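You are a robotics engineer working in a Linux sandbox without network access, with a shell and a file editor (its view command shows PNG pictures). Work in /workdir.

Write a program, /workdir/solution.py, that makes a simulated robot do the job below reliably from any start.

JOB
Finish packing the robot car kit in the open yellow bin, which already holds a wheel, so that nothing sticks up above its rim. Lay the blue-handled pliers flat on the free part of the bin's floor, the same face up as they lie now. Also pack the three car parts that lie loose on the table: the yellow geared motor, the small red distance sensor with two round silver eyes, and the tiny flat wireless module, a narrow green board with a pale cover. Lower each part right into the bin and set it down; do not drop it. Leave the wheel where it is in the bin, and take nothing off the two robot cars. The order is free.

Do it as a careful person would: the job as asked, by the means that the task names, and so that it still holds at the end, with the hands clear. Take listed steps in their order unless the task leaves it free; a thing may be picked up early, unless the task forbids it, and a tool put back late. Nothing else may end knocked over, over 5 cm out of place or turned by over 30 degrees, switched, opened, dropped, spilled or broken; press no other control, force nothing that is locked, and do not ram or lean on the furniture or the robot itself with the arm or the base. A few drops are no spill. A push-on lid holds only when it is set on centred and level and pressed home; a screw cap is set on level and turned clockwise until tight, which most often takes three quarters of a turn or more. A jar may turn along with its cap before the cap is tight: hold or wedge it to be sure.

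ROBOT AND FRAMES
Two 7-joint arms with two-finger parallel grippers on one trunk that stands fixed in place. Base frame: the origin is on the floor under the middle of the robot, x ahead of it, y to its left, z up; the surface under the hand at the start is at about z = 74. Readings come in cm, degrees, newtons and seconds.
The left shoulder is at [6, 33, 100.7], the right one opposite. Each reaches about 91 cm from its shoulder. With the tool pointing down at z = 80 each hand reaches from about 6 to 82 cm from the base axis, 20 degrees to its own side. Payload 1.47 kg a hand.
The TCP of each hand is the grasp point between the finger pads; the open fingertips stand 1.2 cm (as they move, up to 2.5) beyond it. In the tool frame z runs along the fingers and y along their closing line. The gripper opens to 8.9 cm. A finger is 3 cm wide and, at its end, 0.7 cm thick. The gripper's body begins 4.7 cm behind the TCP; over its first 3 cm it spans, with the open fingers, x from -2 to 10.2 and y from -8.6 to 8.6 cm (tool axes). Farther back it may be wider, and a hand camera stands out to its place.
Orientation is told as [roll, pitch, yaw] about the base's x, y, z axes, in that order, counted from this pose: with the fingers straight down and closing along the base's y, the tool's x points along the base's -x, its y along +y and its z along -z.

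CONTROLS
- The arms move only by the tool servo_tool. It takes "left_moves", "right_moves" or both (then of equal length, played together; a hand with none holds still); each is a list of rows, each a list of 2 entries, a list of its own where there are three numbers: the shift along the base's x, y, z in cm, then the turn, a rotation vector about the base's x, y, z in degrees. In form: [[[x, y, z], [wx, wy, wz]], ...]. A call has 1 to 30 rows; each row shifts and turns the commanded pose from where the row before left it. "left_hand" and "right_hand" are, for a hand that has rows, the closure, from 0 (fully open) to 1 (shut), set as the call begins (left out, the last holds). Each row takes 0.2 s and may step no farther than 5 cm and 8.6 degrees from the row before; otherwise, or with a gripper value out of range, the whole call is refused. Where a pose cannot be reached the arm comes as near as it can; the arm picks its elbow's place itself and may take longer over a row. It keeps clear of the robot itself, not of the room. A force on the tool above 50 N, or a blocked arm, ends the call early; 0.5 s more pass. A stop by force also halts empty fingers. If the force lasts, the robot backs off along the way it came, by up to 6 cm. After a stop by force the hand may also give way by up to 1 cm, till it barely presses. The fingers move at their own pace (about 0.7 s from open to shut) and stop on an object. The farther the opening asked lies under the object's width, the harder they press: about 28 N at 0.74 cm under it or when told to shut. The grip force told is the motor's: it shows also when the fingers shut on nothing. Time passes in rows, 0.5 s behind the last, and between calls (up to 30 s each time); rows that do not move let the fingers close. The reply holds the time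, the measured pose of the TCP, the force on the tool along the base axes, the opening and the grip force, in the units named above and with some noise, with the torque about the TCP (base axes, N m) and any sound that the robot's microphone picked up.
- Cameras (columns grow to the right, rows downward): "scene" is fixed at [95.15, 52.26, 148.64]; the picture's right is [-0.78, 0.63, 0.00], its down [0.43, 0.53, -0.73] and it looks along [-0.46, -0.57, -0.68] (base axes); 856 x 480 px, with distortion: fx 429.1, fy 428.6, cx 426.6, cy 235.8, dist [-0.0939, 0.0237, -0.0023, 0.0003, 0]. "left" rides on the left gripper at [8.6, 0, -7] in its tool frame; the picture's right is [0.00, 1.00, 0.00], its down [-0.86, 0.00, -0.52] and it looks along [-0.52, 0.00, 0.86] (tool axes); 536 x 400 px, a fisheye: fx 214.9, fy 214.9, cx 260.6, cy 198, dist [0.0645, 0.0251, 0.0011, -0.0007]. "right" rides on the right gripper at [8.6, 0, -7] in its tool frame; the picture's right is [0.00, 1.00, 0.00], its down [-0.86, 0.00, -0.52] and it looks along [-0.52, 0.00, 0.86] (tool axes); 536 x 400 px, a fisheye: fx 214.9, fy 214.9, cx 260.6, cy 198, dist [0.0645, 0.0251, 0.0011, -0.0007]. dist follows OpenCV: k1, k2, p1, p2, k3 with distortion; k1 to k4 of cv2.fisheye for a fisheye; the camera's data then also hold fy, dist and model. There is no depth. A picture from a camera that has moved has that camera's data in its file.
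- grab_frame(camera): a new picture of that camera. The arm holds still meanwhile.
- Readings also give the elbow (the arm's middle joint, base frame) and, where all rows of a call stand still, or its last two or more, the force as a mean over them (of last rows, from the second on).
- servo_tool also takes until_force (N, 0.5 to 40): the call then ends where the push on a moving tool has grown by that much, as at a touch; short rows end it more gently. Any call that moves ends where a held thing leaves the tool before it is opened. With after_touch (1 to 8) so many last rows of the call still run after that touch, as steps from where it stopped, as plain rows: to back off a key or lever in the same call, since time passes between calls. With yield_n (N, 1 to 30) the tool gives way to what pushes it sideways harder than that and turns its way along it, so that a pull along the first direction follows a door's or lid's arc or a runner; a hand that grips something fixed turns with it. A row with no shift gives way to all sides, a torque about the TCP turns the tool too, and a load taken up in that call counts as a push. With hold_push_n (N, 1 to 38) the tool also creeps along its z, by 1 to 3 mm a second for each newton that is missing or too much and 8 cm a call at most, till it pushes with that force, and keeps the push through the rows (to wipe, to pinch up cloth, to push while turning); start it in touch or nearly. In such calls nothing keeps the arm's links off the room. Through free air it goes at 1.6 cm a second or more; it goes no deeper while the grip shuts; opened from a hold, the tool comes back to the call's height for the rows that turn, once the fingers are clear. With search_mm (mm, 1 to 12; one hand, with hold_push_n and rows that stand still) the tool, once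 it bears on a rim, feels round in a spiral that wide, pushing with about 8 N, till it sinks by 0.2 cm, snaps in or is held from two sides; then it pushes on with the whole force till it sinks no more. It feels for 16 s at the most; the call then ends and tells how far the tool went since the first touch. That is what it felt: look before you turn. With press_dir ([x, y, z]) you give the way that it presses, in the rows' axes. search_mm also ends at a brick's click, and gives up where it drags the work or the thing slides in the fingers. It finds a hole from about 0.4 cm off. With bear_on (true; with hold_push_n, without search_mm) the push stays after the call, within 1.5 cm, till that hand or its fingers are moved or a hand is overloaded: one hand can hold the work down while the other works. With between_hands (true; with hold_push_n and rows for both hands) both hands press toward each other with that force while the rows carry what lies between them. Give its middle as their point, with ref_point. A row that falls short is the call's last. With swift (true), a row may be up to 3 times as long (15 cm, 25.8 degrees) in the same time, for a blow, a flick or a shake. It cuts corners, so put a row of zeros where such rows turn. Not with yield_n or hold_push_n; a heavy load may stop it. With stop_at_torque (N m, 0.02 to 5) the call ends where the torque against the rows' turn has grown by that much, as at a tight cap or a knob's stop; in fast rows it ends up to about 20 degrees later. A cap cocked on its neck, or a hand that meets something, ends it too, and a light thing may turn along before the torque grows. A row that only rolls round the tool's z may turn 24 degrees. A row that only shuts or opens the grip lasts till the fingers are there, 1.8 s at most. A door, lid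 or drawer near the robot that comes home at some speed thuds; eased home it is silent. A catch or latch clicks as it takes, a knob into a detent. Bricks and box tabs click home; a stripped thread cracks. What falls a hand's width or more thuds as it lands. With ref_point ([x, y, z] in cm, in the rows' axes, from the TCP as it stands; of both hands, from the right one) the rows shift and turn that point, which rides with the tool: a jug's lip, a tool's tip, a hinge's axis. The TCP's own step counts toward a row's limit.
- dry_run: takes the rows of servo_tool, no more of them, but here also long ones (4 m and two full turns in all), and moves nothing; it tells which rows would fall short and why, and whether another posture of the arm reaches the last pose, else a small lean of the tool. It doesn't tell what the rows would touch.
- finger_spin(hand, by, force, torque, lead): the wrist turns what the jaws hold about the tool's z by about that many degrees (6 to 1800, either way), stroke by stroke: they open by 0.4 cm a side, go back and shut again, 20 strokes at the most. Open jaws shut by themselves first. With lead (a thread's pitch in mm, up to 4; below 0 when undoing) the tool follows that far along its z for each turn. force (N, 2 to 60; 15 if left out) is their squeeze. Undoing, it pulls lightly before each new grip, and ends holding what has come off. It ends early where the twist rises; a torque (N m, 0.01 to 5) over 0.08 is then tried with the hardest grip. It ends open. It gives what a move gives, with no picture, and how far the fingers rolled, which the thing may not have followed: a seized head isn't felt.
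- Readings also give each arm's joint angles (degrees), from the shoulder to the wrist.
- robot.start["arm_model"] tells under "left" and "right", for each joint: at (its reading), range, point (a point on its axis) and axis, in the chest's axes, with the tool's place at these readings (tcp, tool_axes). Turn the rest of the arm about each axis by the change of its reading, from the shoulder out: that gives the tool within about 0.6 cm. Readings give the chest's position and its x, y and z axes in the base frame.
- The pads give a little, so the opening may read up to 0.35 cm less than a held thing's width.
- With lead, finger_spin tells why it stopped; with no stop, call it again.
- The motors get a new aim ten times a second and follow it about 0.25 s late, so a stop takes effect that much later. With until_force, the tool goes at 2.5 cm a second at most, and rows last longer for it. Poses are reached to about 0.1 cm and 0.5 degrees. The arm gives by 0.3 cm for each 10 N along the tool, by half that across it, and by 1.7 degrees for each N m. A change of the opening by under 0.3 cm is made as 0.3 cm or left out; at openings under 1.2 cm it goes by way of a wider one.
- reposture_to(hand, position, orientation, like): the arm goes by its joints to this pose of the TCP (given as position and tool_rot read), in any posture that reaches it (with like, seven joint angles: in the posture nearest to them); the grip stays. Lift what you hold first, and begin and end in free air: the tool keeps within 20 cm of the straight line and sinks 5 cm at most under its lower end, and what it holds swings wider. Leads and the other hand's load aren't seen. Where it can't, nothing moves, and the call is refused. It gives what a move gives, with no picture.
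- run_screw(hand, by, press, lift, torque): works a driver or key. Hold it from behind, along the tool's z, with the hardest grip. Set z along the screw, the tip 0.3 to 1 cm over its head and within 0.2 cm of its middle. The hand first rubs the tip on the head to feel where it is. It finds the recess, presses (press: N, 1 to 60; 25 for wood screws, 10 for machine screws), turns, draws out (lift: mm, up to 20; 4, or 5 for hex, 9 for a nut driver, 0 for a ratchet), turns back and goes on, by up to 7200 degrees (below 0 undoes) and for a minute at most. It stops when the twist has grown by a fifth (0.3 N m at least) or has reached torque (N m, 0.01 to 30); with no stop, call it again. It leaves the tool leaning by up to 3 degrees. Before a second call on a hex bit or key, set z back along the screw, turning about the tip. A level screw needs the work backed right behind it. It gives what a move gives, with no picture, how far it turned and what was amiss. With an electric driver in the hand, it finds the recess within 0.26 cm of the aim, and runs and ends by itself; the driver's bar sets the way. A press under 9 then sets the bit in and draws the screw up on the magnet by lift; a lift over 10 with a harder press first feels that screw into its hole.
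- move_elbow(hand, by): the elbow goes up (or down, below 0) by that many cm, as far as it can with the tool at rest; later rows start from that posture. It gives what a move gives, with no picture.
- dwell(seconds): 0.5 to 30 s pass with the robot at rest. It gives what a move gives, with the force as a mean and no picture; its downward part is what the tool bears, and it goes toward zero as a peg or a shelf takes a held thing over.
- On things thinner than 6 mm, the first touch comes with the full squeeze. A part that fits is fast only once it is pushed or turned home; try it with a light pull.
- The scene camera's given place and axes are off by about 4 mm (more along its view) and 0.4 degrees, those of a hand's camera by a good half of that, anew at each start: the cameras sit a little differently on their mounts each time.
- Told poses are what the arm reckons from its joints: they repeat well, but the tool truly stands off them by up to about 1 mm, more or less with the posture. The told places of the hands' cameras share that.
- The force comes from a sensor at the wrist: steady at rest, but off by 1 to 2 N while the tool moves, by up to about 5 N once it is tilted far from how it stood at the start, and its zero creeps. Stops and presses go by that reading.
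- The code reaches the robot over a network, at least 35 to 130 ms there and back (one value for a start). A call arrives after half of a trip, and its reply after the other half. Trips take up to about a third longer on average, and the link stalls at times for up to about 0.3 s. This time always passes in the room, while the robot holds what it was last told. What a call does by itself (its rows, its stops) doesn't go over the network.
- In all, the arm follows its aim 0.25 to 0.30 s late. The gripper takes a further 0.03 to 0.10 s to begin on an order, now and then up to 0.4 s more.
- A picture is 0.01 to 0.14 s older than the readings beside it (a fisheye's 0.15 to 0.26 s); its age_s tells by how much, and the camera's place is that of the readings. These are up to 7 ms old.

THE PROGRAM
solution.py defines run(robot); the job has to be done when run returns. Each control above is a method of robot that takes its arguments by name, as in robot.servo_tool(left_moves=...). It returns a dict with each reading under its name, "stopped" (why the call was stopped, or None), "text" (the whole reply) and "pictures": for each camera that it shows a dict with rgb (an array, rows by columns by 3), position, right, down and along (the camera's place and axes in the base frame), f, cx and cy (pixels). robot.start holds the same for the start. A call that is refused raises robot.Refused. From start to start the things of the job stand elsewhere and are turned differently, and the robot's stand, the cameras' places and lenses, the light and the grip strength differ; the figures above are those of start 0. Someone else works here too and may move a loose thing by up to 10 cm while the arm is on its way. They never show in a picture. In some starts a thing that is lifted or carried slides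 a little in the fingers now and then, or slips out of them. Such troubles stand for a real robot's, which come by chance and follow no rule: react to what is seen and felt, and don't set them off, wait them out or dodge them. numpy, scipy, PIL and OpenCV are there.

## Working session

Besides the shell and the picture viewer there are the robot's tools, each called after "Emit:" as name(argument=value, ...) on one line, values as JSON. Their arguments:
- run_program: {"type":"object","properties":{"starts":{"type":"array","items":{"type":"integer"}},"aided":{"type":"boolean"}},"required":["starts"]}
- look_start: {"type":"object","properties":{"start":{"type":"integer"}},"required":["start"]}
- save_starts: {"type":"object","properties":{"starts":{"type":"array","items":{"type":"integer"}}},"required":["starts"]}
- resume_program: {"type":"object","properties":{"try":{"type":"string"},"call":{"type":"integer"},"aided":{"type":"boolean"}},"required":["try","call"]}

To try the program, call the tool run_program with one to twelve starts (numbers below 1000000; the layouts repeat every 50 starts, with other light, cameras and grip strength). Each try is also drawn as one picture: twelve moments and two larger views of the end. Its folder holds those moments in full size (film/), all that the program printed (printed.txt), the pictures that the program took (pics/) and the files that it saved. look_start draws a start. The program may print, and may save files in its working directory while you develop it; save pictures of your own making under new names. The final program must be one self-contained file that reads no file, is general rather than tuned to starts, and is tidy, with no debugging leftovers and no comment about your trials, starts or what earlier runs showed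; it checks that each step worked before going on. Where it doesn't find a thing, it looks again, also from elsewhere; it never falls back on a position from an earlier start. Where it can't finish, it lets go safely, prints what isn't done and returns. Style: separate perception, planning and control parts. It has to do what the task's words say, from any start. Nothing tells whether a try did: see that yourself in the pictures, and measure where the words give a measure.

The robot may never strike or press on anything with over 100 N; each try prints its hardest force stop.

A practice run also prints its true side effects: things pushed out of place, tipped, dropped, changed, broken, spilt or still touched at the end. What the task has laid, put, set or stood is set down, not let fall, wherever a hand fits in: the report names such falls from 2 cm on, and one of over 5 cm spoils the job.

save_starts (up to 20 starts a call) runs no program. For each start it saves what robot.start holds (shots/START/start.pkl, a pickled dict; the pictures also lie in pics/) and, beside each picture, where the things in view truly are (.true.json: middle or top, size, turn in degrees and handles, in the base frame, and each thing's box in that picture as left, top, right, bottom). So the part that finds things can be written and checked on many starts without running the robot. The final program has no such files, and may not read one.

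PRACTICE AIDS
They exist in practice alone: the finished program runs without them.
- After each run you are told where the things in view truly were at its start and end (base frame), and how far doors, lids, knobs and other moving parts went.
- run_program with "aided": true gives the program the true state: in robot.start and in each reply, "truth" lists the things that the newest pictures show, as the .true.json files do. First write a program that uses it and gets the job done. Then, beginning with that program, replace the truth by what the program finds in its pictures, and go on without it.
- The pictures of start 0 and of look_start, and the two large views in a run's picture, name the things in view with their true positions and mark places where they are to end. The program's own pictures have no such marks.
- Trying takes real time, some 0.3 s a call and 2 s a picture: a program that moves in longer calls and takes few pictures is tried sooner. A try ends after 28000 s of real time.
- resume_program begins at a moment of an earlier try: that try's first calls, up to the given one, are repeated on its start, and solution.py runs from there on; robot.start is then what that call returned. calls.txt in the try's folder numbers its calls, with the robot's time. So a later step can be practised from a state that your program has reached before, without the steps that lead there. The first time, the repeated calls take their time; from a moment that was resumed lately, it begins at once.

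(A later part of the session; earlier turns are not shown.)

```bash
cd /workdir; cat src/c_view.py src/d_match.py
```

```text
# ======================================================================================================
# Perception
# ======================================================================================================

def sample(image, pixels):
    """Bilinear values of an image at any array of pixel places."""
    flat = np.ascontiguousarray(pixels, np.float32).reshape(-1, 2)
    count = len(flat)
    grid = np.zeros((-(-count // 1024) * 1024, 2), np.float32)
    grid[:count] = flat
    values = cv2.remap(image, grid.reshape(-1, 1024, 2), None, cv2.INTER_LINEAR, borderMode=cv2.BORDER_CONSTANT)
    return values.reshape((-1,) + image.shape[2:])[:count].reshape(pixels.shape[:-1] + image.shape[2:])


def disc(radius):
    return (np.hypot(*np.mgrid[-radius:radius + 1, -radius:radius + 1]) < radius + 0.5).astype(np.uint8)


class Camera:
    """A hand's fisheye camera: its lens and its mount in the tool frame."""

    def __init__(self, picture, tool):
        self.focal = np.array([picture["f"], picture["fy"]])
        self.centre = np.array([picture["cx"], picture["cy"]])
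        self.lens = np.array(picture["dist"], float)
        self.mount = tool.inverse() @ self.told_pose(picture)
        height, width = picture["rgb"].shape[:2]
        self.size = (height, width)
        across = (np.stack(np.meshgrid(np.arange(width), np.arange(height)), -1) - self.centre) / self.focal
        bent = np.linalg.norm(across, axis=-1) + 1e-9
        table = np.linspace(0, 1.6, 400)
        angle = np.interp(bent, self.bend(table), table)
        self.rays = np.dstack([across * (np.sin(angle) / bent)[..., None], np.cos(angle)])
        self.usable = (bent < 1.2) & (across[..., 1] < 0.57)

    @staticmethod
    def told_pose(picture):
        return Pose(np.array(picture["position"], float),
                    np.array([picture["right"], picture["down"], picture["along"]], float).T)

    def bend(self, angle):
        return angle * np.polyval(np.r_[self.lens[::-1], 1.0], angle * angle)

    def pixels(self, local):
        """Pixel places of points given in the camera's frame."""
        radius = np.hypot(local[..., 0], local[..., 1]) + 1e-9
        scale = self.bend(np.minimum(np.arctan2(radius, local[..., 2]), 1.6)) / radius
        return local[..., :2] * scale[..., None] * self.focal + self.centre

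    def tool_pixels(self, points, offset=0.0):
        return self.pixels(self.mount.inverse().apply(points) - offset)

    def calibrate(self, pictures):
        """Find how far the camera sits off its told place, from the outline of the open fingertips."""
        brightest = np.max([picture["rgb"] for picture in pictures], axis=0).mean(2).astype(np.float32)
        bright = cv2.GaussianBlur(np.minimum(brightest, np.percentile(brightest[self.usable], 15)), (0, 0), 0.8)
        tip, inner = tip_reach(FULL_OPENING), FULL_OPENING / 2
        edges = [([1.5, inner + 0.2, tip], [1.5, inner + 0.6, tip]),
                 ([-1.2, inner, tip - 0.1], [1.0, inner, tip - 0.1]),
                 ([-1.5, inner, tip - 2.4], [-1.5, inner, tip - 0.6])]
        points, normals = [], []
        for side, (a, b) in itertools.product((1, -1), edges):
            line = np.linspace(a, b, 8) * [1, side, 1]
            run = np.gradient(self.tool_pixels(line), axis=0)
            points.append(line)
            normals.append(side * run[:, ::-1] * [1, -1] / np.linalg.norm(run, axis=1, keepdims=True))
        points, normals = np.vstack(points), np.vstack(normals)

        def contrast(offsets, reach):
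            pixels = self.tool_pixels(points, offsets[..., None, :])
            return (sample(bright, pixels + reach * normals) - sample(bright, pixels - reach * normals)).mean(-1)

        offset = np.zeros(3)
        for span, reach in ((0.8, 2.0), (0.16, 1.2), (0.04, 1.2)):
            offsets = offset + lattice(*[np.linspace(-span, span, 17)] * 3)
            offset = offsets[np.argmax(contrast(offsets, reach))]
        self.mount = self.mount.shifted(self.mount.axes @ offset)


class View:
    """One picture with its camera's pose, its colours relative to the table's and its bare-table mask."""

    def __init__(self, camera, picture, tool, opening):
        self.camera = camera
        self.tool = tool
        self.pose = Pose(tool.apply(camera.mount.position), camera.told_pose(picture).axes)
        self.rays = (camera.rays @ self.pose.axes.T).astype(np.float32)
        self.fingers = self.covered([camera.tool_pixels(part) for part in finger_parts(opening)], 1)
        self.visible = camera.usable & ~self.fingers
        logs = np.log(cv2.GaussianBlur(picture["rgb"].astype(np.float32), (0, 0), 0.6) + 10.0)
        light = logs @ np.float32([0.3, 0.5, 0.2])
        colour = np.dstack([light, logs[..., 0] - logs[..., 1], logs[..., 2] - logs[..., 1]])
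        slope = np.hypot(*np.gradient(cv2.GaussianBlur(light, (0, 0), 0.9)))
        table = self.table_pixels(colour, slope)
        self.colour = colour - np.median(colour[table], axis=0)
        self.bare = self.bare_table(slope, table)
        self.layers = np.dstack([self.colour, self.visible * (1 + self.bare)]).astype(np.float32)

    def covered(self, outlines, margin):
        """The mask of the hulls of sets of pixel places, widened by a margin."""
        mask = np.zeros(self.camera.size, np.uint8)
        for outline in outlines:
            cv2.fillConvexPoly(mask, cv2.convexHull(outline.round().astype(np.int32)), 1)
        return cv2.dilate(mask, disc(margin)) > 0

    def patch(self, sighting, margin):
        return self.covered([self.pixels(sighting.pose.apply(sighting.kind.points(20.0)))], margin)

    def table_pixels(self, colour, slope):
        """The bright, smooth and nearly grey pixels below the horizon: mostly the table's top."""
        grey = self.visible & (self.rays[..., 2] < -0.3) & (np.abs(colour[..., 1:]).max(2) < 0.3)
        if grey.sum() < 500:
            return self.visible
        lit = grey & (colour[..., 0] > np.percentile(colour[grey][:, 0], 90) - 0.35)
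        return lit & (slope <= np.percentile(slope[lit], 80))

    def bare_table(self, slope, table):
        """Large grey regions without edges or lines; soft shadows count as table."""
        light = self.colour[..., 0]
        tint = np.abs(cv2.GaussianBlur(self.colour, (0, 0), 1.2)[..., 1:]).max(2)
        detail = np.abs(cv2.GaussianBlur(light, (0, 0), 0.8) - cv2.GaussianBlur(light, (0, 0), 1.6))
        smooth = detail < max(0.008, 5.0 * np.median(detail[table])) * (1 - np.minimum(light, 0))
        plain = self.visible & smooth & (slope < 0.045) & (tint < 0.08) & (light > -1.2)
        plain = cv2.morphologyEx(plain.astype(np.uint8), cv2.MORPH_OPEN, np.ones((3, 3), np.uint8))
        count, labels, stats, _ = cv2.connectedComponentsWithStats(plain, connectivity=4)
        area = stats[:, cv2.CC_STAT_AREA]
        level = np.bincount(labels.ravel(), light.ravel(), count) / np.maximum(area, 1)
        keep = (area > 500) & (level > -0.6)
        keep[0] = False
        return keep[labels]

    def evenly_lit(self):
        """The layers with each pixel's light taken against that of its neighbourhood."""
        light = self.colour[..., 0]
        ground = cv2.medianBlur(np.clip(200 + 60 * light, 0, 255).astype(np.uint8), 31).astype(np.float32)
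        return np.dstack([1.3 * (light - (cv2.GaussianBlur(ground, (0, 0), 2) - 200) / 60), self.layers[..., 1:]])

    def past_wires(self):
        """The layers with red and orange pixels counted as out of sight."""
        return np.dstack([self.colour, self.layers[..., 3] * (self.colour[..., 1] < 0.2)])

    def pixels(self, points):
        return self.camera.pixels((points - self.pose.position) @ self.pose.axes)

    def ground(self, mask, height=0.0):
        """Where the rays of the masked pixels meet the level that high above the table."""
        rays = self.rays[mask]
        length = (TABLE_Z + height - self.pose.position[2]) / np.minimum(rays[:, 2], -1e-3)
        return self.pose.position + rays * length[:, None]


def ramp(value, low, high):
    return np.clip((value - low) / (high - low), 0.0, 1.0)


def likeness(name, colour):
    """How well colours (light, red minus green, blue minus green; logs, relative to the ground) fit a name."""
    light, red, blue = colour[..., 0], colour[..., 1], colour[..., 2]
    if name == "blue":
        return ramp(blue - red, 0.12, 0.55) * ramp(blue, 0.05, 0.2)
    if name == "yellow":
        return ramp(-blue, 0.3, 1.1) * ramp(red, 0.6, 0.4)
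    if name == "red":
        return ramp(red, 0.08, 0.45) * ramp(blue, -0.45, -0.2)
    if name == "green":
        return ramp(-red, 0.04, 0.35) * ramp(blue, 0.05, -0.08) * ramp(light, 0.0, -0.3)
    grey = ramp(np.maximum(np.abs(red), np.abs(blue)), 0.45, 0.12)
    if name == "dark":
        return ramp(light, -0.1, -0.7) * (0.3 + 0.7 * grey)
    if name == "metal":
        return grey
    if name == "white":
        return grey * ramp(light, -0.2, 0.2)
    return grey * ramp(light, -0.6, -0.1)


@dataclass
class Sighting:
    """Where a thing is and how well the pictures bear that out; a score of 0 stands for a mere guess."""
    kind: Kind
    pose: Pose
    score: float


class Matcher:
    """Finds one kind of thing on the table by laying its outline, as each camera would see it, over the pictures."""
    LEVEL = TABLE_Z
    WITNESSES = 2
    WEIGHTS = {"rim": 2.0, "halo": 0.7, "metal": 0.7}

    def __init__(self, kind):
        self.kind = kind
        self.outlines = {}

    def layers(self, view):
        return view.layers

    def fit(self, name, colour, bare):
        """How well colours, and whether they are the bare table's, suit the part of the outline with that name."""
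        if name == "halo":
            return 0.12 + 0.88 * bare
        if name == "rim":
            return (1 - likeness(self.kind.mark.colour, colour)) * likeness("pale", colour)
        return likeness(name, colour) * (1 - 0.9 * bare)

    def credit(self, parts):
        """A factor on the score, from the colours at all parts of the outline together."""
        return 1.0

    def outline(self, direction):
        """The points seen along a direction in the thing's frame, by colour, with a rim and a halo around them."""
        key = tuple(np.round(6 * direction / np.linalg.norm(direction)).astype(int))
        if key not in self.outlines:
            self.outlines[key] = self.cast(np.array(key) / np.linalg.norm(key) + [1e-4, 2e-4, 3e-4])
        return self.outlines[key]

    def cast(self, direction):
        kind = self.kind
        first = np.array([1.0, 0, 0]) - direction * direction[0]
        first /= np.linalg.norm(first)
        plane = np.array([first, np.cross(direction, first)])
        spans = np.abs(kind.points(20.0) @ plane.T).max(0) + 1.8
        across = [steps(-span, span, kind.grain) for span in spans]
        origins = lattice(*across) @ plane
        depths = []
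        for part in kind.blocks:
            start, run = part.pose.inverse().apply(origins), direction @ part.pose.axes
            ends = np.array([(-part.half - start) / run, (part.half - start) / run])
            enter, leave = ends.min(0).max(1), ends.max(0).min(1)
            depths.append(np.where(enter < leave, enter, np.inf))
        depth = np.min(depths, axis=0)
        colours = np.array([part.colour for part in kind.blocks])[np.argmin(depths, axis=0)]
        hit = np.isfinite(depth)
        missed = ~hit.reshape(len(across[0]), -1)
        apart, nearest = ndimage.distance_transform_edt(missed, kind.grain, return_indices=True)
        apart, depth = apart.ravel(), depth.reshape(apart.shape)[tuple(nearest)].ravel()
        surface = origins + depth[:, None] * direction
        groups = {"rim": surface[~hit & (apart < 3.1 * kind.grain)],
                  "halo": surface[(apart > 1.3) & (apart < 1.7)][::3]}
        groups.update({name: surface[hit & (colours == name)] for name in sorted(set(colours[hit]))})
        return {name: points for name, points in groups.items() if len(points) > 3}

    def scores(self, view, poses, thinning=1):
        """The fit (0 to 1) of nearly alike poses in one view, and the share of the thing that is in sight."""
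        groups = self.outline((poses[0].position - view.pose.position) @ poses[0].axes)
        groups = {name: points[::thinning if len(points) > 12 * thinning else 1] for name, points in groups.items()}
        points = np.vstack(list(groups.values())) @ np.array([pose.axes.T for pose in poses])
        values = sample(self.layers(view), view.pixels(points + np.array([pose.position for pose in poses])[:, None]))
        ends = np.cumsum([len(group) for group in groups.values()])
        parts = dict(zip(groups, np.split(values, ends[:-1], axis=1)))
        grey = (parts["rim"][..., 3] > 0.99) * (likeness("metal", parts["rim"]) + 0.01) + 1e-6
        ground = np.average(parts["rim"][..., 0], axis=1, weights=grey)
        total = np.full(len(poses), 0.0 if self.kind.mark.colour in groups else -3.0)
        weights = [self.WEIGHTS.get(name, 1.0) for name in parts]
        for (name, part), weight in zip(parts.items(), weights):
            fit = self.fit(name, part[..., :3] - np.outer(ground, [1, 0, 0])[:, None], np.maximum(part[..., 3] - 1, 0))
            seen = part[..., 3] > 0.99
            total += weight * np.log(((fit * seen).sum(1) + 0.3) / (seen.sum(1) + 1.0))
        in_sight = (values[:, ends[1]:, 3] > 0.99).mean(1)
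        return np.exp(total / sum(weights)) * ramp(in_sight, 0.1, 0.55) * self.credit(parts), in_sight

    def seeds(self, view):
        """Where patches like the thing's mark are seen."""
        mark = self.kind.mark
        mask = (self.fit(mark.colour, self.layers(view), 0.0) > 0.45) & view.visible & (view.rays[..., 2] < -0.3)
        count, labels, stats, _ = cv2.connectedComponentsWithStats(mask.astype(np.uint8))
        if count < 2:
            return []
        places = view.ground(mask, self.LEVEL - TABLE_Z - self.kind.points(20.0)[:, 2].min())
        sizes = stats[1:, cv2.CC_STAT_AREA]
        middles = np.array([np.bincount(labels[mask], axis)[1:] for axis in places.T]).T / sizes[:, None]
        ranges = np.linalg.norm(middles - view.pose.position, axis=1)
        areas = sizes * (ranges / view.camera.focal[0]) ** 2
        return middles[(areas > mark.area[0]) & (areas < mark.area[1]) & (ranges < 48) & (sizes > 5)]

    def guess(self, view, seed):
        """The best coarse pose in each way of lying that puts the thing's mark on the seed."""
        kind = self.kind
        shifts = lattice(*[np.array([-2.5, 0, 2.5]) * kind.grain] * 2, [0])
        found = []
        for roll in kind.rolls:
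            level = kind.resting(0, 0, 0, roll, self.LEVEL)
            best = (0.0, None)
            for yaw in range(0, 360, 10 if kind is PLIERS else 20):
                axes = turn(yaw) @ level.axes
                poses = [Pose((seed - axes @ key + shift) * [1, 1, 0] + level.position, axes)
                         for key in self.kind.mark.points for shift in shifts]
                scores = self.scores(view, poses, thinning=5)[0]
                if scores.max() > best[0]:
                    best = (scores.max(), poses[int(np.argmax(scores))])
            found.append(Sighting(kind, best[1], best[0]))
        return found

    def best_views(self, views, pose):
        """The views that bear a pose out best, among those that have it in sight."""
        rated = []
        for view in views:
            if np.linalg.norm(view.pose.position - pose.position) < 50:
                (score,), (seen,) = self.scores(view, [pose], thinning=2)
                if seen > 0.55:
                    rated.append((score * (0.7 + 0.3 * seen), view))
        return [view for _, view in sorted(rated, key=lambda item: -item[0])[:self.WITNESSES]]

    def refine(self, views, pose):
        """Shift and turn a pose on its level until it fits the views best."""
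        moves = lattice([0, -1, 1], [0, -1, 1], [0, -1, 1])
        swing = np.degrees(1.5 / self.kind.points(20.0)[:, 0].max())
        for step in (0.3, 0.15, 0.07, 0.03):
            for _ in range(6):
                poses = [Pose(pose.position + [x, y, 0], turn(swing * yaw) @ pose.axes) for x, y, yaw in moves * step]
                scores = np.mean([self.scores(view, poses)[0] for view in views], axis=0)
                pose = poses[int(np.argmax(scores))]
                if np.argmax(scores) == 0:
                    break
        return Sighting(self.kind, pose, float(scores.max()))

    def search(self, views, allowed, hints=()):
        """Sightings at allowed places, best first. Hinted poses are tried even where the thing's mark does not show."""
        guesses = [guess for view in views for seed in self.seeds(view) if allowed(seed)
                   for guess in self.guess(view, seed) if guess.score > 0.3]
        guesses += [Sighting(self.kind, pose, 1.0) for pose in hints]
        found, tried = [], []
        for guess in sorted(guesses, key=lambda item: -item.score):
            if len(tried) >= 12 + len(hints) or any(alike(guess.pose, other) for other in tried):
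                continue
            tried.append(guess.pose)
            chosen = self.best_views(views, guess.pose)
            if len(chosen) >= min(len(views), self.WITNESSES - 1):
                found.append(self.refine(chosen, guess.pose))
        return sorted(found, key=lambda item: -item.score)


def handle_pose(view, pliers, side):
    """The pliers' pose swung about their hinge until the handle on that side lies where the view shows it."""
    def swung(swing):
        return pliers @ Pose(HINGE, turn(-side * swing)) @ Pose(-HINGE, np.eye(3))

    handle, swings = lattice(steps(-6.5, -1, 0.5), [2.0 * side], [0.4]), steps(-6, 36, 1)
    points = np.array([swung(swing).apply(handle) for swing in swings])
    fits = likeness("blue", sample(view.colour, view.pixels(points))).mean(1)
    swing = swings[fits >= 0.85 * fits.max()].mean()
    return swung(swing) if fits.max() > 0.4 and swing > 4 else pliers


class ModuleMatcher(Matcher):
    """The module may lie behind red wires, and spots on other boards look much like it."""

    def layers(self, view):
        return view.past_wires

    def credit(self, parts):
        """Each of its parts is in sight, its cover stands out from its dark end, and no more green lies around it."""
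        if len(parts) < 5:
            return 0.0
        in_sight = np.min([(part[..., 3] > 0.99).mean(1) for part in parts.values()], axis=0)
        contrast = np.median(parts["white"][..., 0], axis=1) - np.percentile(parts["dark"][..., 0], 30, axis=1)
        around = np.hstack([parts["rim"], parts["halo"]])
        green = ((around[..., 1] < -0.05) & (around[..., 2] < -0.03)).mean(1)
        return ramp(in_sight, -0.3, 0.4) * ramp(contrast, 0.05, 0.5) * ramp(green, 0.5, 0.1)


class ShadeMatcher(Matcher):
    """Suggests where the module may lie in deep shade: only its pattern of dark, pale and dark stands out there.

    Other things show that pattern too, so more views have to agree on a pose.
    """
    WITNESSES = 4

    def __init__(self):
        blocks = [replace(part, colour="pale" if part.colour == "white" else "dark") for part in MODULE.blocks]
        super().__init__(replace(MODULE, blocks=blocks, mark=Mark("dark", [(-1.35, 0, 0)], (0.4, 4.0))))

    def layers(self, view):
        return view.evenly_lit

    def hints(self, views, allowed):
        poses = [sighting.pose for sighting in self.search(views, allowed)[:4]]
        return poses + [Pose(pose.position, turn(180) @ pose.axes) for pose in poses]


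class BinMatcher(Matcher):
    """Finds a thing on the bin's yellow floor. The motor's own yellow is only a little brighter and stronger."""
    LEVEL = TABLE_Z + FLOOR_HEIGHT
    WEIGHTS = {"rim": 1.5, "halo": 0.0, "yellow": 2.5}

    def layers(self, view):
        return view.evenly_lit

    def fit(self, name, colour, bare):
        """In the bin's shade all colours are weaker, and those of small parts blur into yellow."""
        light, red, blue = colour[..., 0], colour[..., 1], colour[..., 2]
        if name == "rim":
            return ramp(-blue, 0.2, 0.5) * (ramp(-blue, 1.2, 0.9) if self.kind is MOTOR else 1)
        if name == "yellow":
            return ramp(-blue, 0.9, 1.2) * ramp(light, -0.2, 0.05)
        if name == "blue":
            return ramp(blue - red, -0.1, 0.3)
        if name == "green":
            return ramp(red, 0.08, -0.08) * ramp(blue, 0.0, -0.2)
        if name == "red":
            return ramp(red, 0.13, 0.25) * ramp(blue, -0.65, -0.4)
        if name == "dark":
            return ramp(light, 0.05, -0.3) * ramp(blue, -0.7, -0.4)
        grey = ramp(blue, -0.6, -0.3) * ramp(blue - red, 0.2, 0.05)
        return grey * ramp(light, -0.2 if name == "white" else -1.0, 0.0)
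```

```bash
cd /workdir; cat src/e_bin.py src/f_space.py
```

```text
def yellow_outline(view, carried=None):
    """Rays along the outline of the large yellow patches, where neither hand, load nor frame cuts it."""
    hand = view.fingers | (view.patch(carried, 8) if carried else False)
    light, red, blue = np.moveaxis(view.colour, -1, 0)
    yellow = np.exp(light - 0.3 * red - 0.2 * blue) * ((np.exp(red) + 1) / 2 - np.exp(blue))
    mask = view.visible & (blue < -0.22) & (red > -0.05) & (red < 0.4)
    mask &= yellow > 0.45 * cv2.dilate(yellow, np.ones((5, 5), np.uint8))
    mask = cv2.morphologyEx(mask.astype(np.uint8), cv2.MORPH_CLOSE, np.ones((5, 5), np.uint8))
    _, labels, stats, _ = cv2.connectedComponentsWithStats(mask)
    areas = stats[labels, cv2.CC_STAT_AREA] * mask
    mask = areas > max(1200, 0.15 * areas.max())
    joined = (mask | (cv2.dilate(hand.astype(np.uint8), disc(3)) > 0)).astype(np.uint8)
    columns, rows = np.vstack(cv2.findContours(joined, cv2.RETR_EXTERNAL, cv2.CHAIN_APPROX_NONE)[0])[::4, 0].T
    inner = cv2.erode((view.visible & ~hand).astype(np.uint8), disc(5), borderValue=0) > 0
    return view.rays[rows, columns][inner[rows, columns]]


def edge_gaps(pose, origins, rays):
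    """How far each ray passes from the nearest of those edges that form the bin's silhouette."""
    origins, rays = pose.inverse().apply(origins), (rays @ pose.axes)[:, None]
    facing = np.einsum("efk,nk->nef", BIN_EDGE_FACES[..., :3], origins) - BIN_EDGE_FACES[..., 3]
    silhouette = (facing.prod(-1) < 0) | (np.abs(facing).min(-1) < 1.0)
    starts, runs = origins[:, None] - BIN_EDGES[:, 0], BIN_EDGES[:, 1] - BIN_EDGES[:, 0]
    starts = starts - (starts * rays).sum(-1, keepdims=True) * rays
    runs = runs - (runs * rays).sum(-1, keepdims=True) * rays
    share = np.clip((starts * runs).sum(-1) / ((runs * runs).sum(-1) + 1e-9), 0, 1)
    return np.where(silhouette, np.linalg.norm(starts - share[..., None] * runs, axis=-1), 100.0).min(1)


def fit_bin(views, guesses, scales, carried=None):
    """The bin's pose whose edges best follow the yellow outlines, and the share of them that it explains.

    Among fits that are about as good, the one from the first guess is taken.
    """
    outlines = [yellow_outline(view, carried) for view in views]
    rays = np.vstack(outlines)
    origins = np.vstack([np.tile(view.pose.position, (len(part), 1)) for view, part in zip(views, outlines)])
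    if len(rays) < 30:
        return None, 0.0

    def gaps(values, thinning=1):
        return edge_gaps(flat_pose(*values[:2], 5 * values[2]), origins[::thinning], rays[::thinning])

    def settle(values, scale, thinning):
        simplex = values + np.vstack([np.zeros(3), scale * np.eye(3)])
        return minimize(lambda trial: np.log1p((gaps(trial, thinning) / scale) ** 2).mean(), values,
                        method="Nelder-Mead", options={"initial_simplex": simplex, "xatol": 0.05 * scale, "fatol": 1.0})

    results = []
    for guess in guesses:
        values = np.r_[guess.position[:2], bearing(guess.axes[:, 0]) / 5]
        for scale in scales:
            result = settle(values, scale, 1 + len(rays) // 400)
            values = result.x
        results.append(result)
    best = min(results, key=lambda item: item.fun + 0.1 * (item is not results[0]))
    values = settle(best.x, scales[-1], 1).x
    return flat_pose(*values[:2], 5 * values[2]), float((gaps(values) < 0.4).mean())


def refit_bin(view, pose, carried):
    """The pose of a bin that may have been moved, from one view close above it, or None."""
    for spread, scales in ((1.5, (0.6, 0.2)), (7.0, (3.0, 1.0, 0.2))):
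        guesses = [pose.shifted(shift) for shift in lattice([0, -spread, spread], [0, -spread, spread], [0])]
        found, share = fit_bin([view], guesses, scales, carried)
        if share > 0.75:
            return found
    return None


def find_bin(views):
    """The bin's pose from several views, or None."""
    places = np.vstack([view.ground((likeness("yellow", view.colour) > 0.6) & view.visible, 6.0) for view in views])
    if len(places) < 2000:
        return None
    middle = np.median(places, axis=0)
    guesses = [flat_pose(middle[0], middle[1], yaw) for yaw in range(0, 360, 45)]
    pose, share = fit_bin(views, guesses, (3.0, 1.0, 0.25))
    return pose if share > 0.5 else None


def find_wheel(views, bin_pose):
    """The middle of the dark tyre in the bin, in the bin's frame."""
    middles = lattice(steps(-3.75, 3.75, 0.25), steps(-8, 8, 0.25), [WHEEL_HEIGHT])
    tyre = np.array([heading(angle) for angle in range(0, 360, 20)]) * (WHEEL_RADIUS - 0.3)
    points = bin_pose.apply(middles[:, None] + tyre)
    votes = np.zeros(len(middles))
    for view in views:
        if np.linalg.norm((view.pose.position - bin_pose.position)[:2]) < 25:
            values = sample(view.layers, view.pixels(points))
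            black = ramp(values[..., 0], -0.7, -1.2) * ramp(values[..., 2], -0.8, -0.4)
            votes += (black * (values[..., 3] > 0.99)).mean(1)
    return middles[np.argmax(votes), :2]


class Field:
    """Distances to the nearest obstacle on a grid; outside the grid the nearest cell counts."""

    def __init__(self, origin, cell, values):
        self.origin, self.cell, self.values = np.asarray(origin, float), cell, values.astype(np.float32)

    def __call__(self, points):
        places = ((points - self.origin) / self.cell).reshape(-1, 3).T
        return ndimage.map_coordinates(self.values, places, order=1, mode="nearest").reshape(points.shape[:-1])


class Clutter:
    """The room that other things may take up: all that no camera has looked through onto the bare table."""
    CELL = 0.5
    LOW = np.array([10.25, -62.25, TABLE_Z + 0.25])
    HIGH = np.array([115.25, 62.25, TABLE_Z + 31.25])
    TALLEST = 21.0
    OVERHANG = 14.0

    def __init__(self):
        self.axes = [steps(low, high, self.CELL) for low, high in zip(self.LOW, self.HIGH)]
        self.solid = np.ones([len(axis) for axis in self.axes], bool)
        self.solid[:, :, self.axes[2] > TABLE_Z + self.TALLEST] = False
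        self.table = np.zeros(self.solid.shape[:2], bool)
        self.cached = None

    def carve(self, view, sightings, bin_pose):
        """Clear what a view shows to be empty. The bin and the things to pack are kept apart, as models.

        The line of sight to a thing is cleared only at its own level, as thin wires may cross it higher up. The room
        over the broad pliers is never seen against the table, so there all is cleared that looks blue or pale.
        """
        empty = view.bare.astype(np.uint8)
        yellow = cv2.dilate((likeness("yellow", view.colour) > 0.4).astype(np.uint8), np.ones((9, 9), np.uint8))
        cells = np.argwhere(self.solid)
        points = (self.LOW + cells * self.CELL).astype(np.float32)
        offsets = points - view.pose.position
        ranges = np.linalg.norm(offsets, axis=1)
        near = (ranges < 60) & (offsets[:, 2] < -0.3 * ranges)
        cells, points, offsets, ranges = cells[near], points[near], offsets[near], ranges[near]
        if not len(cells):
            return
        pixels = view.pixels(points)
        needed = np.maximum(0.2 * view.camera.focal[0] / ranges, 1.0)

        def inside(mask):
            return sample(cv2.distanceTransform(mask * view.visible, cv2.DIST_L2, 3), pixels) > needed

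        free = inside(empty)
        for sighting in sightings:
            top = sighting.pose.apply(sighting.kind.points(20.0))[:, 2].max()
            patch = view.patch(sighting, 7)
            free |= (points[:, 2] < top + self.CELL) & inside(empty | patch)
            if sighting.kind is PLIERS:
                free |= inside(empty | patch & (likeness("blue", view.colour) + likeness("pale", view.colour) > 0.05))
        self.table[tuple(cells[free & (cells[:, 2] == 0), :2].T)] = True
        rim_level = points + offsets * ((TABLE_Z + RIM_HEIGHT / 2 - points[:, 2]) / offsets[:, 2])[:, None]
        towards_bin = (np.abs(bin_pose.inverse().apply(rim_level)[:, :2]) < [14, 18]).all(1)
        free |= towards_bin & (points[:, 2] > TABLE_Z + RIM_HEIGHT) & inside(empty | yellow)
        self.solid[tuple(cells[free].T)] = False
        self.cached = None

    def table_top(self):
        """The columns within the rectangle about the large stretches of bare table, less a margin."""
        _, labels, stats, _ = cv2.connectedComponentsWithStats(self.table.astype(np.uint8))
        areas = stats[labels, cv2.CC_STAT_AREA] * self.table
        outline = cv2.minAreaRect(np.argwhere(areas >= 0.05 * areas.max())[:, ::-1].astype(np.int32))
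        top = cv2.fillConvexPoly(np.zeros(self.table.shape, np.uint8), cv2.boxPoints(outline).astype(np.int32), 1)
        return cv2.erode(top, np.ones((13, 13), np.uint8)) > 0

    def obstacles(self, bin_pose):
        """Solid cells that hang together with something standing on the table."""
        columns = lattice(self.axes[0], self.axes[1], [TABLE_Z])
        local = np.abs(bin_pose.inverse().apply(columns)[:, :2]).reshape(self.table.shape + (2,))
        under_bin = (local < [10.5, 14.7]).all(2)
        standing = self.solid[:, :, 0] & self.table_top() & ~under_bin
        apart = ndimage.distance_transform_edt(~standing) * self.CELL
        overhang = np.minimum(self.OVERHANG, 2.0 + 3.0 * (self.axes[2] - TABLE_Z))
        solid = self.solid & (apart[..., None] < overhang) & ~under_bin[..., None]
        roots = solid & (self.axes[2] < TABLE_Z + self.CELL)
        return ndimage.binary_dilation(roots, np.ones((3, 3, 3)), int(self.TALLEST / self.CELL), solid)

    def distances(self, bin_pose):
        if self.cached is None:
            apart = ndimage.distance_transform_edt(~self.obstacles(bin_pose)) * self.CELL
            self.cached = Field(self.LOW, self.CELL, apart)
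        return self.cached


class Watch:
    """Tells from pictures of the fixed camera how far the bulk of the clutter near a place has been pushed."""
    LAYER = 10

    def __init__(self, picture, scene, place):
        clutter = scene.clutter
        inner = ndimage.distance_transform_edt(clutter.obstacles(scene.bin_pose)[:, :, self.LAYER]).ravel() > 4
        columns = lattice(*clutter.axes[:2], [clutter.axes[2][self.LAYER]])
        bulk = columns[inner & (np.linalg.norm(columns - place, axis=1) < 14)]
        camera = Camera.told_pose(picture).inverse()
        self.scale = camera.apply(place)[2] / picture["f"]
        self.grey = cv2.cvtColor(picture["rgb"], cv2.COLOR_RGB2GRAY)
        mask = np.zeros_like(self.grey)
        if len(bulk):
            lens = np.array([[picture["f"], 0, picture["cx"]], [0, picture["fy"], picture["cy"]], [0, 0, 1]])
            distortion = np.array(picture["dist"], float)
            for pixel in cv2.projectPoints(camera.apply(bulk), np.zeros(3), np.zeros(3), lens, distortion)[0]:
                cv2.circle(mask, pixel[0].round().astype(int).tolist(), 2, 1, -1)
        self.corners = cv2.goodFeaturesToTrack(self.grey, 100, 0.02, 3, mask=mask)

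    def shift(self, picture):
        """The median shift of the corners that can be followed there and back; zero if too few can."""
        if self.corners is None:
            return 0.0
        grey = cv2.cvtColor(picture["rgb"], cv2.COLOR_RGB2GRAY)
        there = cv2.calcOpticalFlowPyrLK(self.grey, grey, self.corners, None, winSize=(11, 11), maxLevel=2)[0]
        back = cv2.calcOpticalFlowPyrLK(grey, self.grey, there, None, winSize=(11, 11), maxLevel=2)[0]
        shifts = np.linalg.norm(there - self.corners, axis=-1)[np.linalg.norm(back - self.corners, axis=-1) < 1.0]
        return float(np.median(shifts)) * self.scale if len(shifts) >= 8 else 0.0


@dataclass
class Scene:
    """All that is known of the table. The wheel and the packed things are kept in the bin's frame."""
    bin_pose: Pose
    wheel: np.ndarray
    clutter: Clutter = field(default_factory=Clutter)
    loose: dict = field(default_factory=dict)
    packed: dict = field(default_factory=dict)

    def guess(self, kind, pose):
        """Note where a thing should lie; it has to be looked for before it is taken."""
        self.loose[kind] = Sighting(kind, pose, 0.0)

    def in_bin(self, point):
        return bool((np.abs(self.bin_pose.inverse().apply(point)[:2]) < [7.3, 11.5]).all())

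    def on_bin_floor(self, point):
        from_wheel = np.linalg.norm(self.bin_pose.inverse().apply(point)[:2] - self.wheel)
        return self.in_bin(point) and from_wheel > WHEEL_RADIUS - 0.5

    def lies_clear(self, kind):
        """Whether a packed thing lies beside the wheel and the others rather than on them."""
        fixed, packed = self.prisms(self.packed[kind].apply(kind.points()), kind)
        return min(apart.min() for apart, _ in fixed[-1:] + packed) > -0.55

    def done(self, kind):
        return kind in self.packed and kind not in self.loose

    def prisms(self, places, *without):
        """For the bin's walls and wheel, and for what is packed: level distances from places in the bin, and tops."""
        def prism(part):
            corners = part.pose.apply(lattice(*np.c_[-part.half, part.half]))
            axes = turn(bearing(part.pose.axes[:, 0]))
            half = np.abs((corners - part.pose.position) @ axes).max(0)
            upright = Block(part.colour, Pose(part.pose.position, axes), np.r_[half[:2], 1e3])
            return upright.distance(places), corners[:, 2].max()

        wheel = (np.linalg.norm(places[..., :2] - self.wheel, axis=-1) - WHEEL_RADIUS, WHEEL_HEIGHT)
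        packed = [prism(replace(part, pose=pose @ part.pose))
                  for kind, pose in self.packed.items() if kind not in without for part in kind.blocks]
        return [prism(wall) for wall in BIN_WALLS] + [wheel], packed

    def obstacle_field(self, *without):
        """Distances from the clutter, the bin and the things other than the given ones."""
        clutter = self.clutter
        values = clutter.distances(self.bin_pose).values.copy()
        places = lattice(clutter.axes[0], clutter.axes[1], [TABLE_Z]).reshape(values.shape[:2] + (3,))
        near = np.linalg.norm(places - self.bin_pose.position, axis=-1) < 30
        fixed, packed = self.prisms(self.bin_pose.inverse().apply(places[near]), *without)
        values[near] = np.minimum(values[near], prism_distances(fixed + packed, clutter.axes[2] - TABLE_Z))
        for kind, sighting in self.loose.items():
            if kind not in without:
                near = np.linalg.norm(places - sighting.pose.position, axis=-1) < 18
                points = places[near][:, None] + np.outer(clutter.axes[2] - TABLE_Z, UP)
                values[near] = np.minimum(values[near], kind.distance(sighting.pose.inverse().apply(points)))
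        return Field(clutter.LOW, clutter.CELL, values)


def prism_distances(prisms, heights):
    """Distances from upright prisms, for each of their places and each of the heights."""
    result = np.float32(100.0)
    for apart, top in prisms:
        above = (heights - top).astype(np.float32)
        apart = apart[..., None].astype(np.float32)
        distance = np.hypot(np.maximum(apart, 0), np.maximum(above, 0)) + np.minimum(np.maximum(apart, above), 0)
        result = np.minimum(result, distance)
    return result
```

```bash
cd /workdir; sed -n 1,330p src/g_plan.py
```

```text
# ======================================================================================================
# Planning
# ======================================================================================================

SAFE_Z = TABLE_Z + 26.0
STAND_OFF = 7.0
TIP_GAP = 0.1
LAST_DESCENT = 0.6
RELEASE_PLAY = 0.6
ARM_RADIUS = 6.0
REGRASP_COST = 2.0
LEVELS = (FLOOR_HEIGHT, 1.1, 2.2, 3.1)
CRADLE_ROLL = 22.0
NARROW_OPENING = 1.5
LEAST_ROOM = 0.25
EASY_REACHES = (58.0, 48.0)


def lowest(pose, points):
    return pose.apply(points)[:, 2].min()


def at_height(pose, points, height):
    """The pose raised or lowered so that the lowest of the points is at that height."""
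    return pose.shifted(UP * (height - lowest(pose, points)))


def blend(start, end, spacing, extra_yaw=0.0):
    """Poses from start (left out) to end along a straight line, with the tool's angles changing evenly."""
    first = tool_angles(start.axes)
    change = wrap(tool_angles(end.axes) - first) + [extra_yaw, 0, 0]
    count = int(np.ceil(max(np.linalg.norm(end.position - start.position) / spacing, np.abs(change).sum() / 8.0, 1)))
    return [Pose(start.position + share * (end.position - start.position), tool_axes(*(first + share * change)))
            for share in np.arange(1, count + 1) / count]


def through(poses, spacing=3.0):
    return [pose for start, end in zip(poses, poses[1:]) if not alike(start, end, 0.05, 0.3)
            for pose in blend(start, end, spacing)]


def clearance(obstacles, poses, points):
    return float(obstacles(np.array([pose.apply(points) for pose in poses])).min())


def reaches(kinematics, obstacles, pose):
    """Whether the arm gets to the pose with its forearm clear of everything."""
    joints = kinematics.solve(pose)
    if joints is None:
        return False
    links = polyline(kinematics.forward(joints)[1][3:], 4.0)
    return links[:, 2].min() > TABLE_Z + ARM_RADIUS + 1 and obstacles(links).min() > ARM_RADIUS


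def way_up(kinematics, obstacles, pose, points, height):
    """A pose at that height which a straight, clear line from the given pose leads to, or None."""
    top = at_height(pose, points, max(height, lowest(pose, points)))
    home = bearing(kinematics.shoulder - pose.position)
    back = -pose.axes[:, 2] * (top.position[2] - pose.position[2]) / max(-pose.axes[2, 2], 0.3) * [1, 1, 0]
    shifts = [0 * back, 0.5 * back, back]
    shifts += [pull * heading(home + side) for pull in (2.5, 5, 10, 16, 24) for side in (0, 40, -40)]
    rooms = {}
    for share, enough in ((1.0, 1.5), (0.6, 0.7)):
        needed = np.clip(share * clearance(obstacles, [pose], points) - 0.3, 0.05, enough)
        for number, end in enumerate(map(top.shifted, shifts)):
            if number not in rooms:
                rooms[number] = clearance(obstacles, blend(pose, end, 1.5), points)
            if rooms[number] > needed:
                if reaches(kinematics, obstacles, end):
                    return end
                rooms[number] = -np.inf
    return None


def viewpoint(kinematics, mount, place, tilts, height=SAFE_Z):
    """A pose with the hand that high and its camera over the place, or as near to it as the arm reaches."""
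    outward = bearing(place - kinematics.shoulder)
    for pull, tilt in itertools.product((0, 3, 6, 9, 12, -4, -8), tilts):
        axes = tool_axes(outward + 180, tilt)
        pose = Pose(place - pull * heading(outward) - axes @ mount.position, axes)
        pose = at_height(pose, hand_points(FULL_OPENING), height)
        if kinematics.solve(pose.shifted(heading(outward))) is not None and kinematics.solve(pose) is not None:
            return pose
    return None


def low_viewpoint(kinematics, mount, obstacles, place):
    """A slanting pose as low over the place as there is room for, with a pose high above that leads to it; or None."""
    points = hand_points(NARROW_OPENING)
    for height in (4.0, 7.0, 11.0, 16.0):
        pose = viewpoint(kinematics, mount, place, (45,), TABLE_Z + height)
        if pose is not None and clearance(obstacles, [pose], points) > 2.0 and reaches(kinematics, obstacles, pose):
            entry = way_up(kinematics, obstacles, pose, points, SAFE_Z)
            if entry is not None:
                return entry, pose
    return None


def open_sides(obstacles, place):
    """Places well apart on the robot's side of a place, those first from where a low camera sees it most freely."""
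    def hidden(side):
        return np.maximum(0, 1.0 - obstacles(np.linspace(place, side + 17 * UP, 40))).sum()

    sides = [place - reach * heading(angle) for reach in (21, 14) for angle in range(-80, 81, 16)]
    chosen = []
    for side in sorted(sides, key=hidden):
        if all(np.linalg.norm(side - other) > 6.5 for other in chosen):
            chosen.append(side)
    return chosen


@dataclass
class Load:
    """A thing in the fingers: its pose in the tool frame, and its own axis that pointed up as it lay."""
    kind: Kind
    site: Site
    held: Pose
    width: float
    up: np.ndarray

    @property
    def points(self):
        return np.vstack([hand_points(round(self.width, 1)), self.held.apply(self.kind.points(0.9))])

    def sighting(self, tool):
        return Sighting(self.kind, tool @ self.held, 0.0)

    def free_side_rise(self, tool):
        return np.degrees(np.arcsin((tool.axes @ self.held.axes @ self.site.free_side)[2]))

    def cradled(self, tool, rise=CRADLE_ROLL):
        """The tool rolled so that gravity draws the pliers shut."""
        if self.site.free_side is None:
            return tool
        length = np.cross(tool.axes @ self.held.axes @ self.site.free_side, UP)
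        roll = length / np.linalg.norm(length) * (rise - self.free_side_rise(tool))
        return Pose(tool.position, Rotation.from_rotvec(roll, degrees=True).as_matrix() @ tool.axes)


@dataclass
class Grasp:
    """A way to pinch a thing: at which site, from which side and how the tool is turned there."""
    kind: Kind
    site: Site
    flip: int
    skew: float
    tilt: float
    lean: float
    play: float

    @property
    def opening(self):
        skew, height = np.radians(abs(self.skew)), np.ptp(self.kind.points(20.0)[:, 2]) + 0.2
        pad_length = min(3.0, 2 * height / max(abs(np.sin(np.radians(2 * self.tilt))), 0.01))
        return min(self.site.width / np.cos(skew) + pad_length * np.tan(skew) + 2 * self.play, FULL_OPENING)

    def tool_pose(self, thing):
        """Fingertips just above the surface, with the low part of the pads about the site."""
        corners = thing.apply(self.kind.points(20.0))
        axes = tool_axes(bearing(thing.axes @ self.site.across) + 90 * self.flip + self.skew, self.tilt, self.lean)
        tip = tip_reach(self.site.width)
        pad = lattice(steps(-1.5, 1.5, 0.25), [0], steps(tip - 3, tip, 0.1)) @ axes.T
        middle = pad[pad[:, 2] - pad[:, 2].min() < np.ptp(corners[:, 2]) - 0.2].mean(0)
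        tips = lattice([-1.5, 1.5], np.array([-1, 1]) * (self.opening / 2 + 0.7), [tip])
        return at_height(Pose(thing.apply(self.site.point) - middle, axes), tips, corners[:, 2].min() + TIP_GAP)

    def load(self, thing):
        """How the thing sits in the fingers once the pads have squared it up."""
        local = self.tool_pose(thing).inverse() @ thing
        point, across = local.apply(self.site.point), local.axes @ self.site.across
        if self.kind is not PLIERS:
            axes = Rotation.align_vectors([[0, np.sign(across[1]), 0]], [across])[0].as_matrix() @ local.axes
            local = Pose(point - axes @ self.site.point, axes)
        up = np.eye(3)[np.argmax(np.abs(thing.axes[2]))]
        up = up * np.sign(thing.axes[2] @ up)
        return Load(self.kind, self.site, local.shifted([0, -point[1], 0]), self.site.width, up)

    def approach(self, thing):
        """The tool's poses along its fingers, from the stand-off down to where its last, vertical descent begins."""
        low = self.tool_pose(thing).shifted(UP * LAST_DESCENT)
        return [low.shifted(-low.axes[:, 2] * back) for back in steps(STAND_OFF, 0.0, 1.2)]

    def same_way(self, other):
        return self.site is other.site and self.flip == other.flip and abs(self.tilt - other.tilt) < 15

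    def awkwardness(self):
        return (self.site.cost + (self.tilt / 25) ** 2 * 0.5 + abs(self.skew) / 20 + abs(self.lean) / 30
                + 0.6 * (1.0 - self.play) * (self.kind is not PLIERS))


def grasp_choices(kind, thing):
    """All ways to pinch a thing. Pads that meet it much aslant would squeeze it out."""
    for site in kind.sites:
        slant = np.degrees(np.arcsin(np.clip((thing.axes @ site.across)[2], -1, 1)))
        lengthwise = site.width > 3
        skews = (0,) if kind is PLIERS else (0, -10, 10, -18, 18) if lengthwise else (0, -15, 15, -30, 30, -42, 42)
        tilts = (0, -10, 10, -20, 20, -30, 30, 40, 48, 55, 61)
        leans = (0,) if kind is MODULE or lengthwise else (0, -10, 10, -20, 20)
        plays = (0.55,) if kind is PLIERS else (1.0, 0.5)
        for flip, skew, tilt, lean, play in itertools.product((1, -1), skews, tilts, leans, plays):
            if abs(slant + flip * lean) < 28 and not (skew and lean) and tilt >= site.least_tilt:
                yield Grasp(kind, site, flip, skew, tilt, lean, play)


def grasp_room(grasp, thing, obstacles):
    """The least clearance of the hand on its way down to the grasp."""
    pose = grasp.tool_pose(thing)
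    if lowest(pose, BODY_POINTS) < TABLE_Z + 0.8:
        return -1.0
    return clearance(obstacles, grasp.approach(thing) + [pose], hand_points(round(grasp.opening, 1)))


def crowding(room):
    return 2.4 * max(0.0, 1.2 - room) ** 2 + 0.25 * max(0.0, 3.0 - room)


class FloorPlan:
    """Finds where in the bin, and with the hand turned how, a held thing can be set down from above."""
    CELL = 0.25
    LOW = np.array([-24.0, -28.0, 0.0])
    HIGH = np.array([24.0, 28.0, 14.0])

    def __init__(self, scene, kind, slack=0.0):
        self.kind, self.slack = kind, slack
        axes = [steps(low, high, self.CELL) for low, high in zip(self.LOW, self.HIGH)]
        places = lattice(axes[0], axes[1], [0]).reshape(len(axes[0]), -1, 3)
        fixed, packed = scene.prisms(places, kind)
        values = np.minimum(prism_distances(fixed, axes[2]), 1.6 * prism_distances(packed, axes[2]))
        self.values, self.strides = values.ravel(), np.array(values.strides) // values.itemsize
        self.mirror = np.array([1.0 if scene.wheel[0] >= 0 else -1.0, 1.0])
        self.last = all(other is kind or other in scene.packed for other in KINDS)
        self.shuffle = np.random.default_rng(0).permutation
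        self.hand_spots = {}
        self.spots = lattice(steps(-6, 6, 0.25), steps(-10, 9, 0.25), [0])

    def cells(self, points):
        return np.round((points - self.LOW) / self.CELL).astype(int)

    def narrow(self, points, spots, room):
        """Those of the spots where points about the TCP stay clear, and by how much."""
        cells = self.shuffle(self.cells(points[points[:, 2] < self.HIGH[2]]) @ self.strides)
        shifts = np.round(spots / self.CELL).astype(int) @ self.strides
        for group in np.split(cells, [12, 48, 160]):
            if len(group) and len(spots):
                room = np.minimum(room, self.values[shifts[:, None] + group].min(1))
                clear = room > 0.3 - 0.2 * self.slack
                spots, shifts, room = spots[clear], shifts[clear], room[clear]
        return spots, room

    def room_for_hand(self, opening, tilt, lean, level):
        """For each yaw that fits at all: its rotation, the spots and the clearance at each."""
        key = (opening, tilt, lean, level)
        if key not in self.hand_spots:
            hand = hand_points(opening)
            points = at_height(Pose(np.zeros(3), tool_axes(0, tilt, lean)), hand, level).apply(hand)
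            fits = [(rotation, *self.narrow(points @ rotation.T, self.spots, np.inf))
                    for rotation in map(turn, range(0, 360, 10))]
            self.hand_spots[key] = [fit for fit in fits if len(fit[1])]
        return self.hand_spots[key]

    def hindrance(self, points, spots):
        """For each spot, how much a thing with these points about it is in the way of those still to come."""
        if self.last:
            return 0.0
        points, spots = points[:, :2] * self.mirror, spots[:, :2] * self.mirror
        middle = (points.min(0) + points.max(0)) / 2
        if self.kind is PLIERS:
            return 0.7 * np.maximum(0, spots[:, 0] + points[points[:, 1] < middle[1], 0].max() - self.kind.slot[0])
        return np.abs(spots + middle - self.kind.slot) @ [0.3, 0.5]

    def options(self, load, level):
        """Tool poses at touch-down in the bin's frame with their costs, cheapest first."""
        thing, corners = load.held.apply(self.kind.points(0.9)), load.held.apply(self.kind.points(20.0))
        opening = round(min(load.width + RELEASE_PLAY, FULL_OPENING), 1)
        points, up = np.vstack([thing, hand_points(opening)]), load.held.axes @ load.up
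        underside = corners - np.outer(corners @ up - (corners @ up).min(), up)
        found = []
        for tilt, lean in itertools.product(range(-20, 41, 5), range(-25, 26, 5)):
            pose = at_height(Pose(np.zeros(3), tool_axes(0, tilt, lean)), points, level)
            fall = pose.apply(underside)[:, 2].max() - level
            if fall > 1.5 + 0.3 * self.slack or (pose.axes @ up)[2] < np.cos(np.radians(22 + 4 * self.slack)):
                continue
            if load.site.free_side and load.free_side_rise(pose) < 8.0 - 2.0 * self.slack:
                continue
            for rotation, spots, room in self.room_for_hand(opening, tilt, lean, level):
                turned = Pose(np.zeros(3), rotation) @ pose
                spots, room = self.narrow(turned.apply(thing), spots, room)
                if len(spots):
                    costs = (5.0 * np.maximum(0, 0.85 - room) ** 2 + 0.25 * np.maximum(0, 1.5 - room) + 0.4 * fall ** 2
                             + self.hindrance(turned.apply(corners), spots))
                    found.append((float(costs.min()), turned.shifted(spots[np.argmin(costs)])))
        return sorted(found, key=lambda item: item[0])


def over_bin(pose, points):
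    return at_height(pose, points, TABLE_Z + RIM_HEIGHT + 2.5)


def first_reachable(kinematics, obstacles, bin_pose, options, points):
    for cost, pose in options[:40]:
        if all(reaches(kinematics, obstacles, step) for step in (bin_pose @ pose, over_bin(bin_pose @ pose, points))):
            return cost, pose
    return np.inf, None


@dataclass
class Plan:
    """Which hand takes a thing and how; without a target in the bin it first brings it out into the open."""
    hand: str
    grasp: Grasp
    entry: Pose
    target: Pose
    level: float
    cost: float
    strain: float


def clear_grasps(grasps, thing, obstacles, shunned):
    """Those of the grasps that leave the hand room, with their costs, cheapest first."""
    queue = [(grasp.awkwardness() + 1.5 * sum(map(grasp.same_way, shunned)), number, False, grasp)
             for number, grasp in enumerate(grasps)]
    heapq.heapify(queue)
    while queue:
        cost, number, checked, grasp = heapq.heappop(queue)
        if checked:
            yield cost, grasp
        elif (room := grasp_room(grasp, thing, obstacles)) > LEAST_ROOM:
            heapq.heappush(queue, (cost + crowding(room), number, True, grasp))
```

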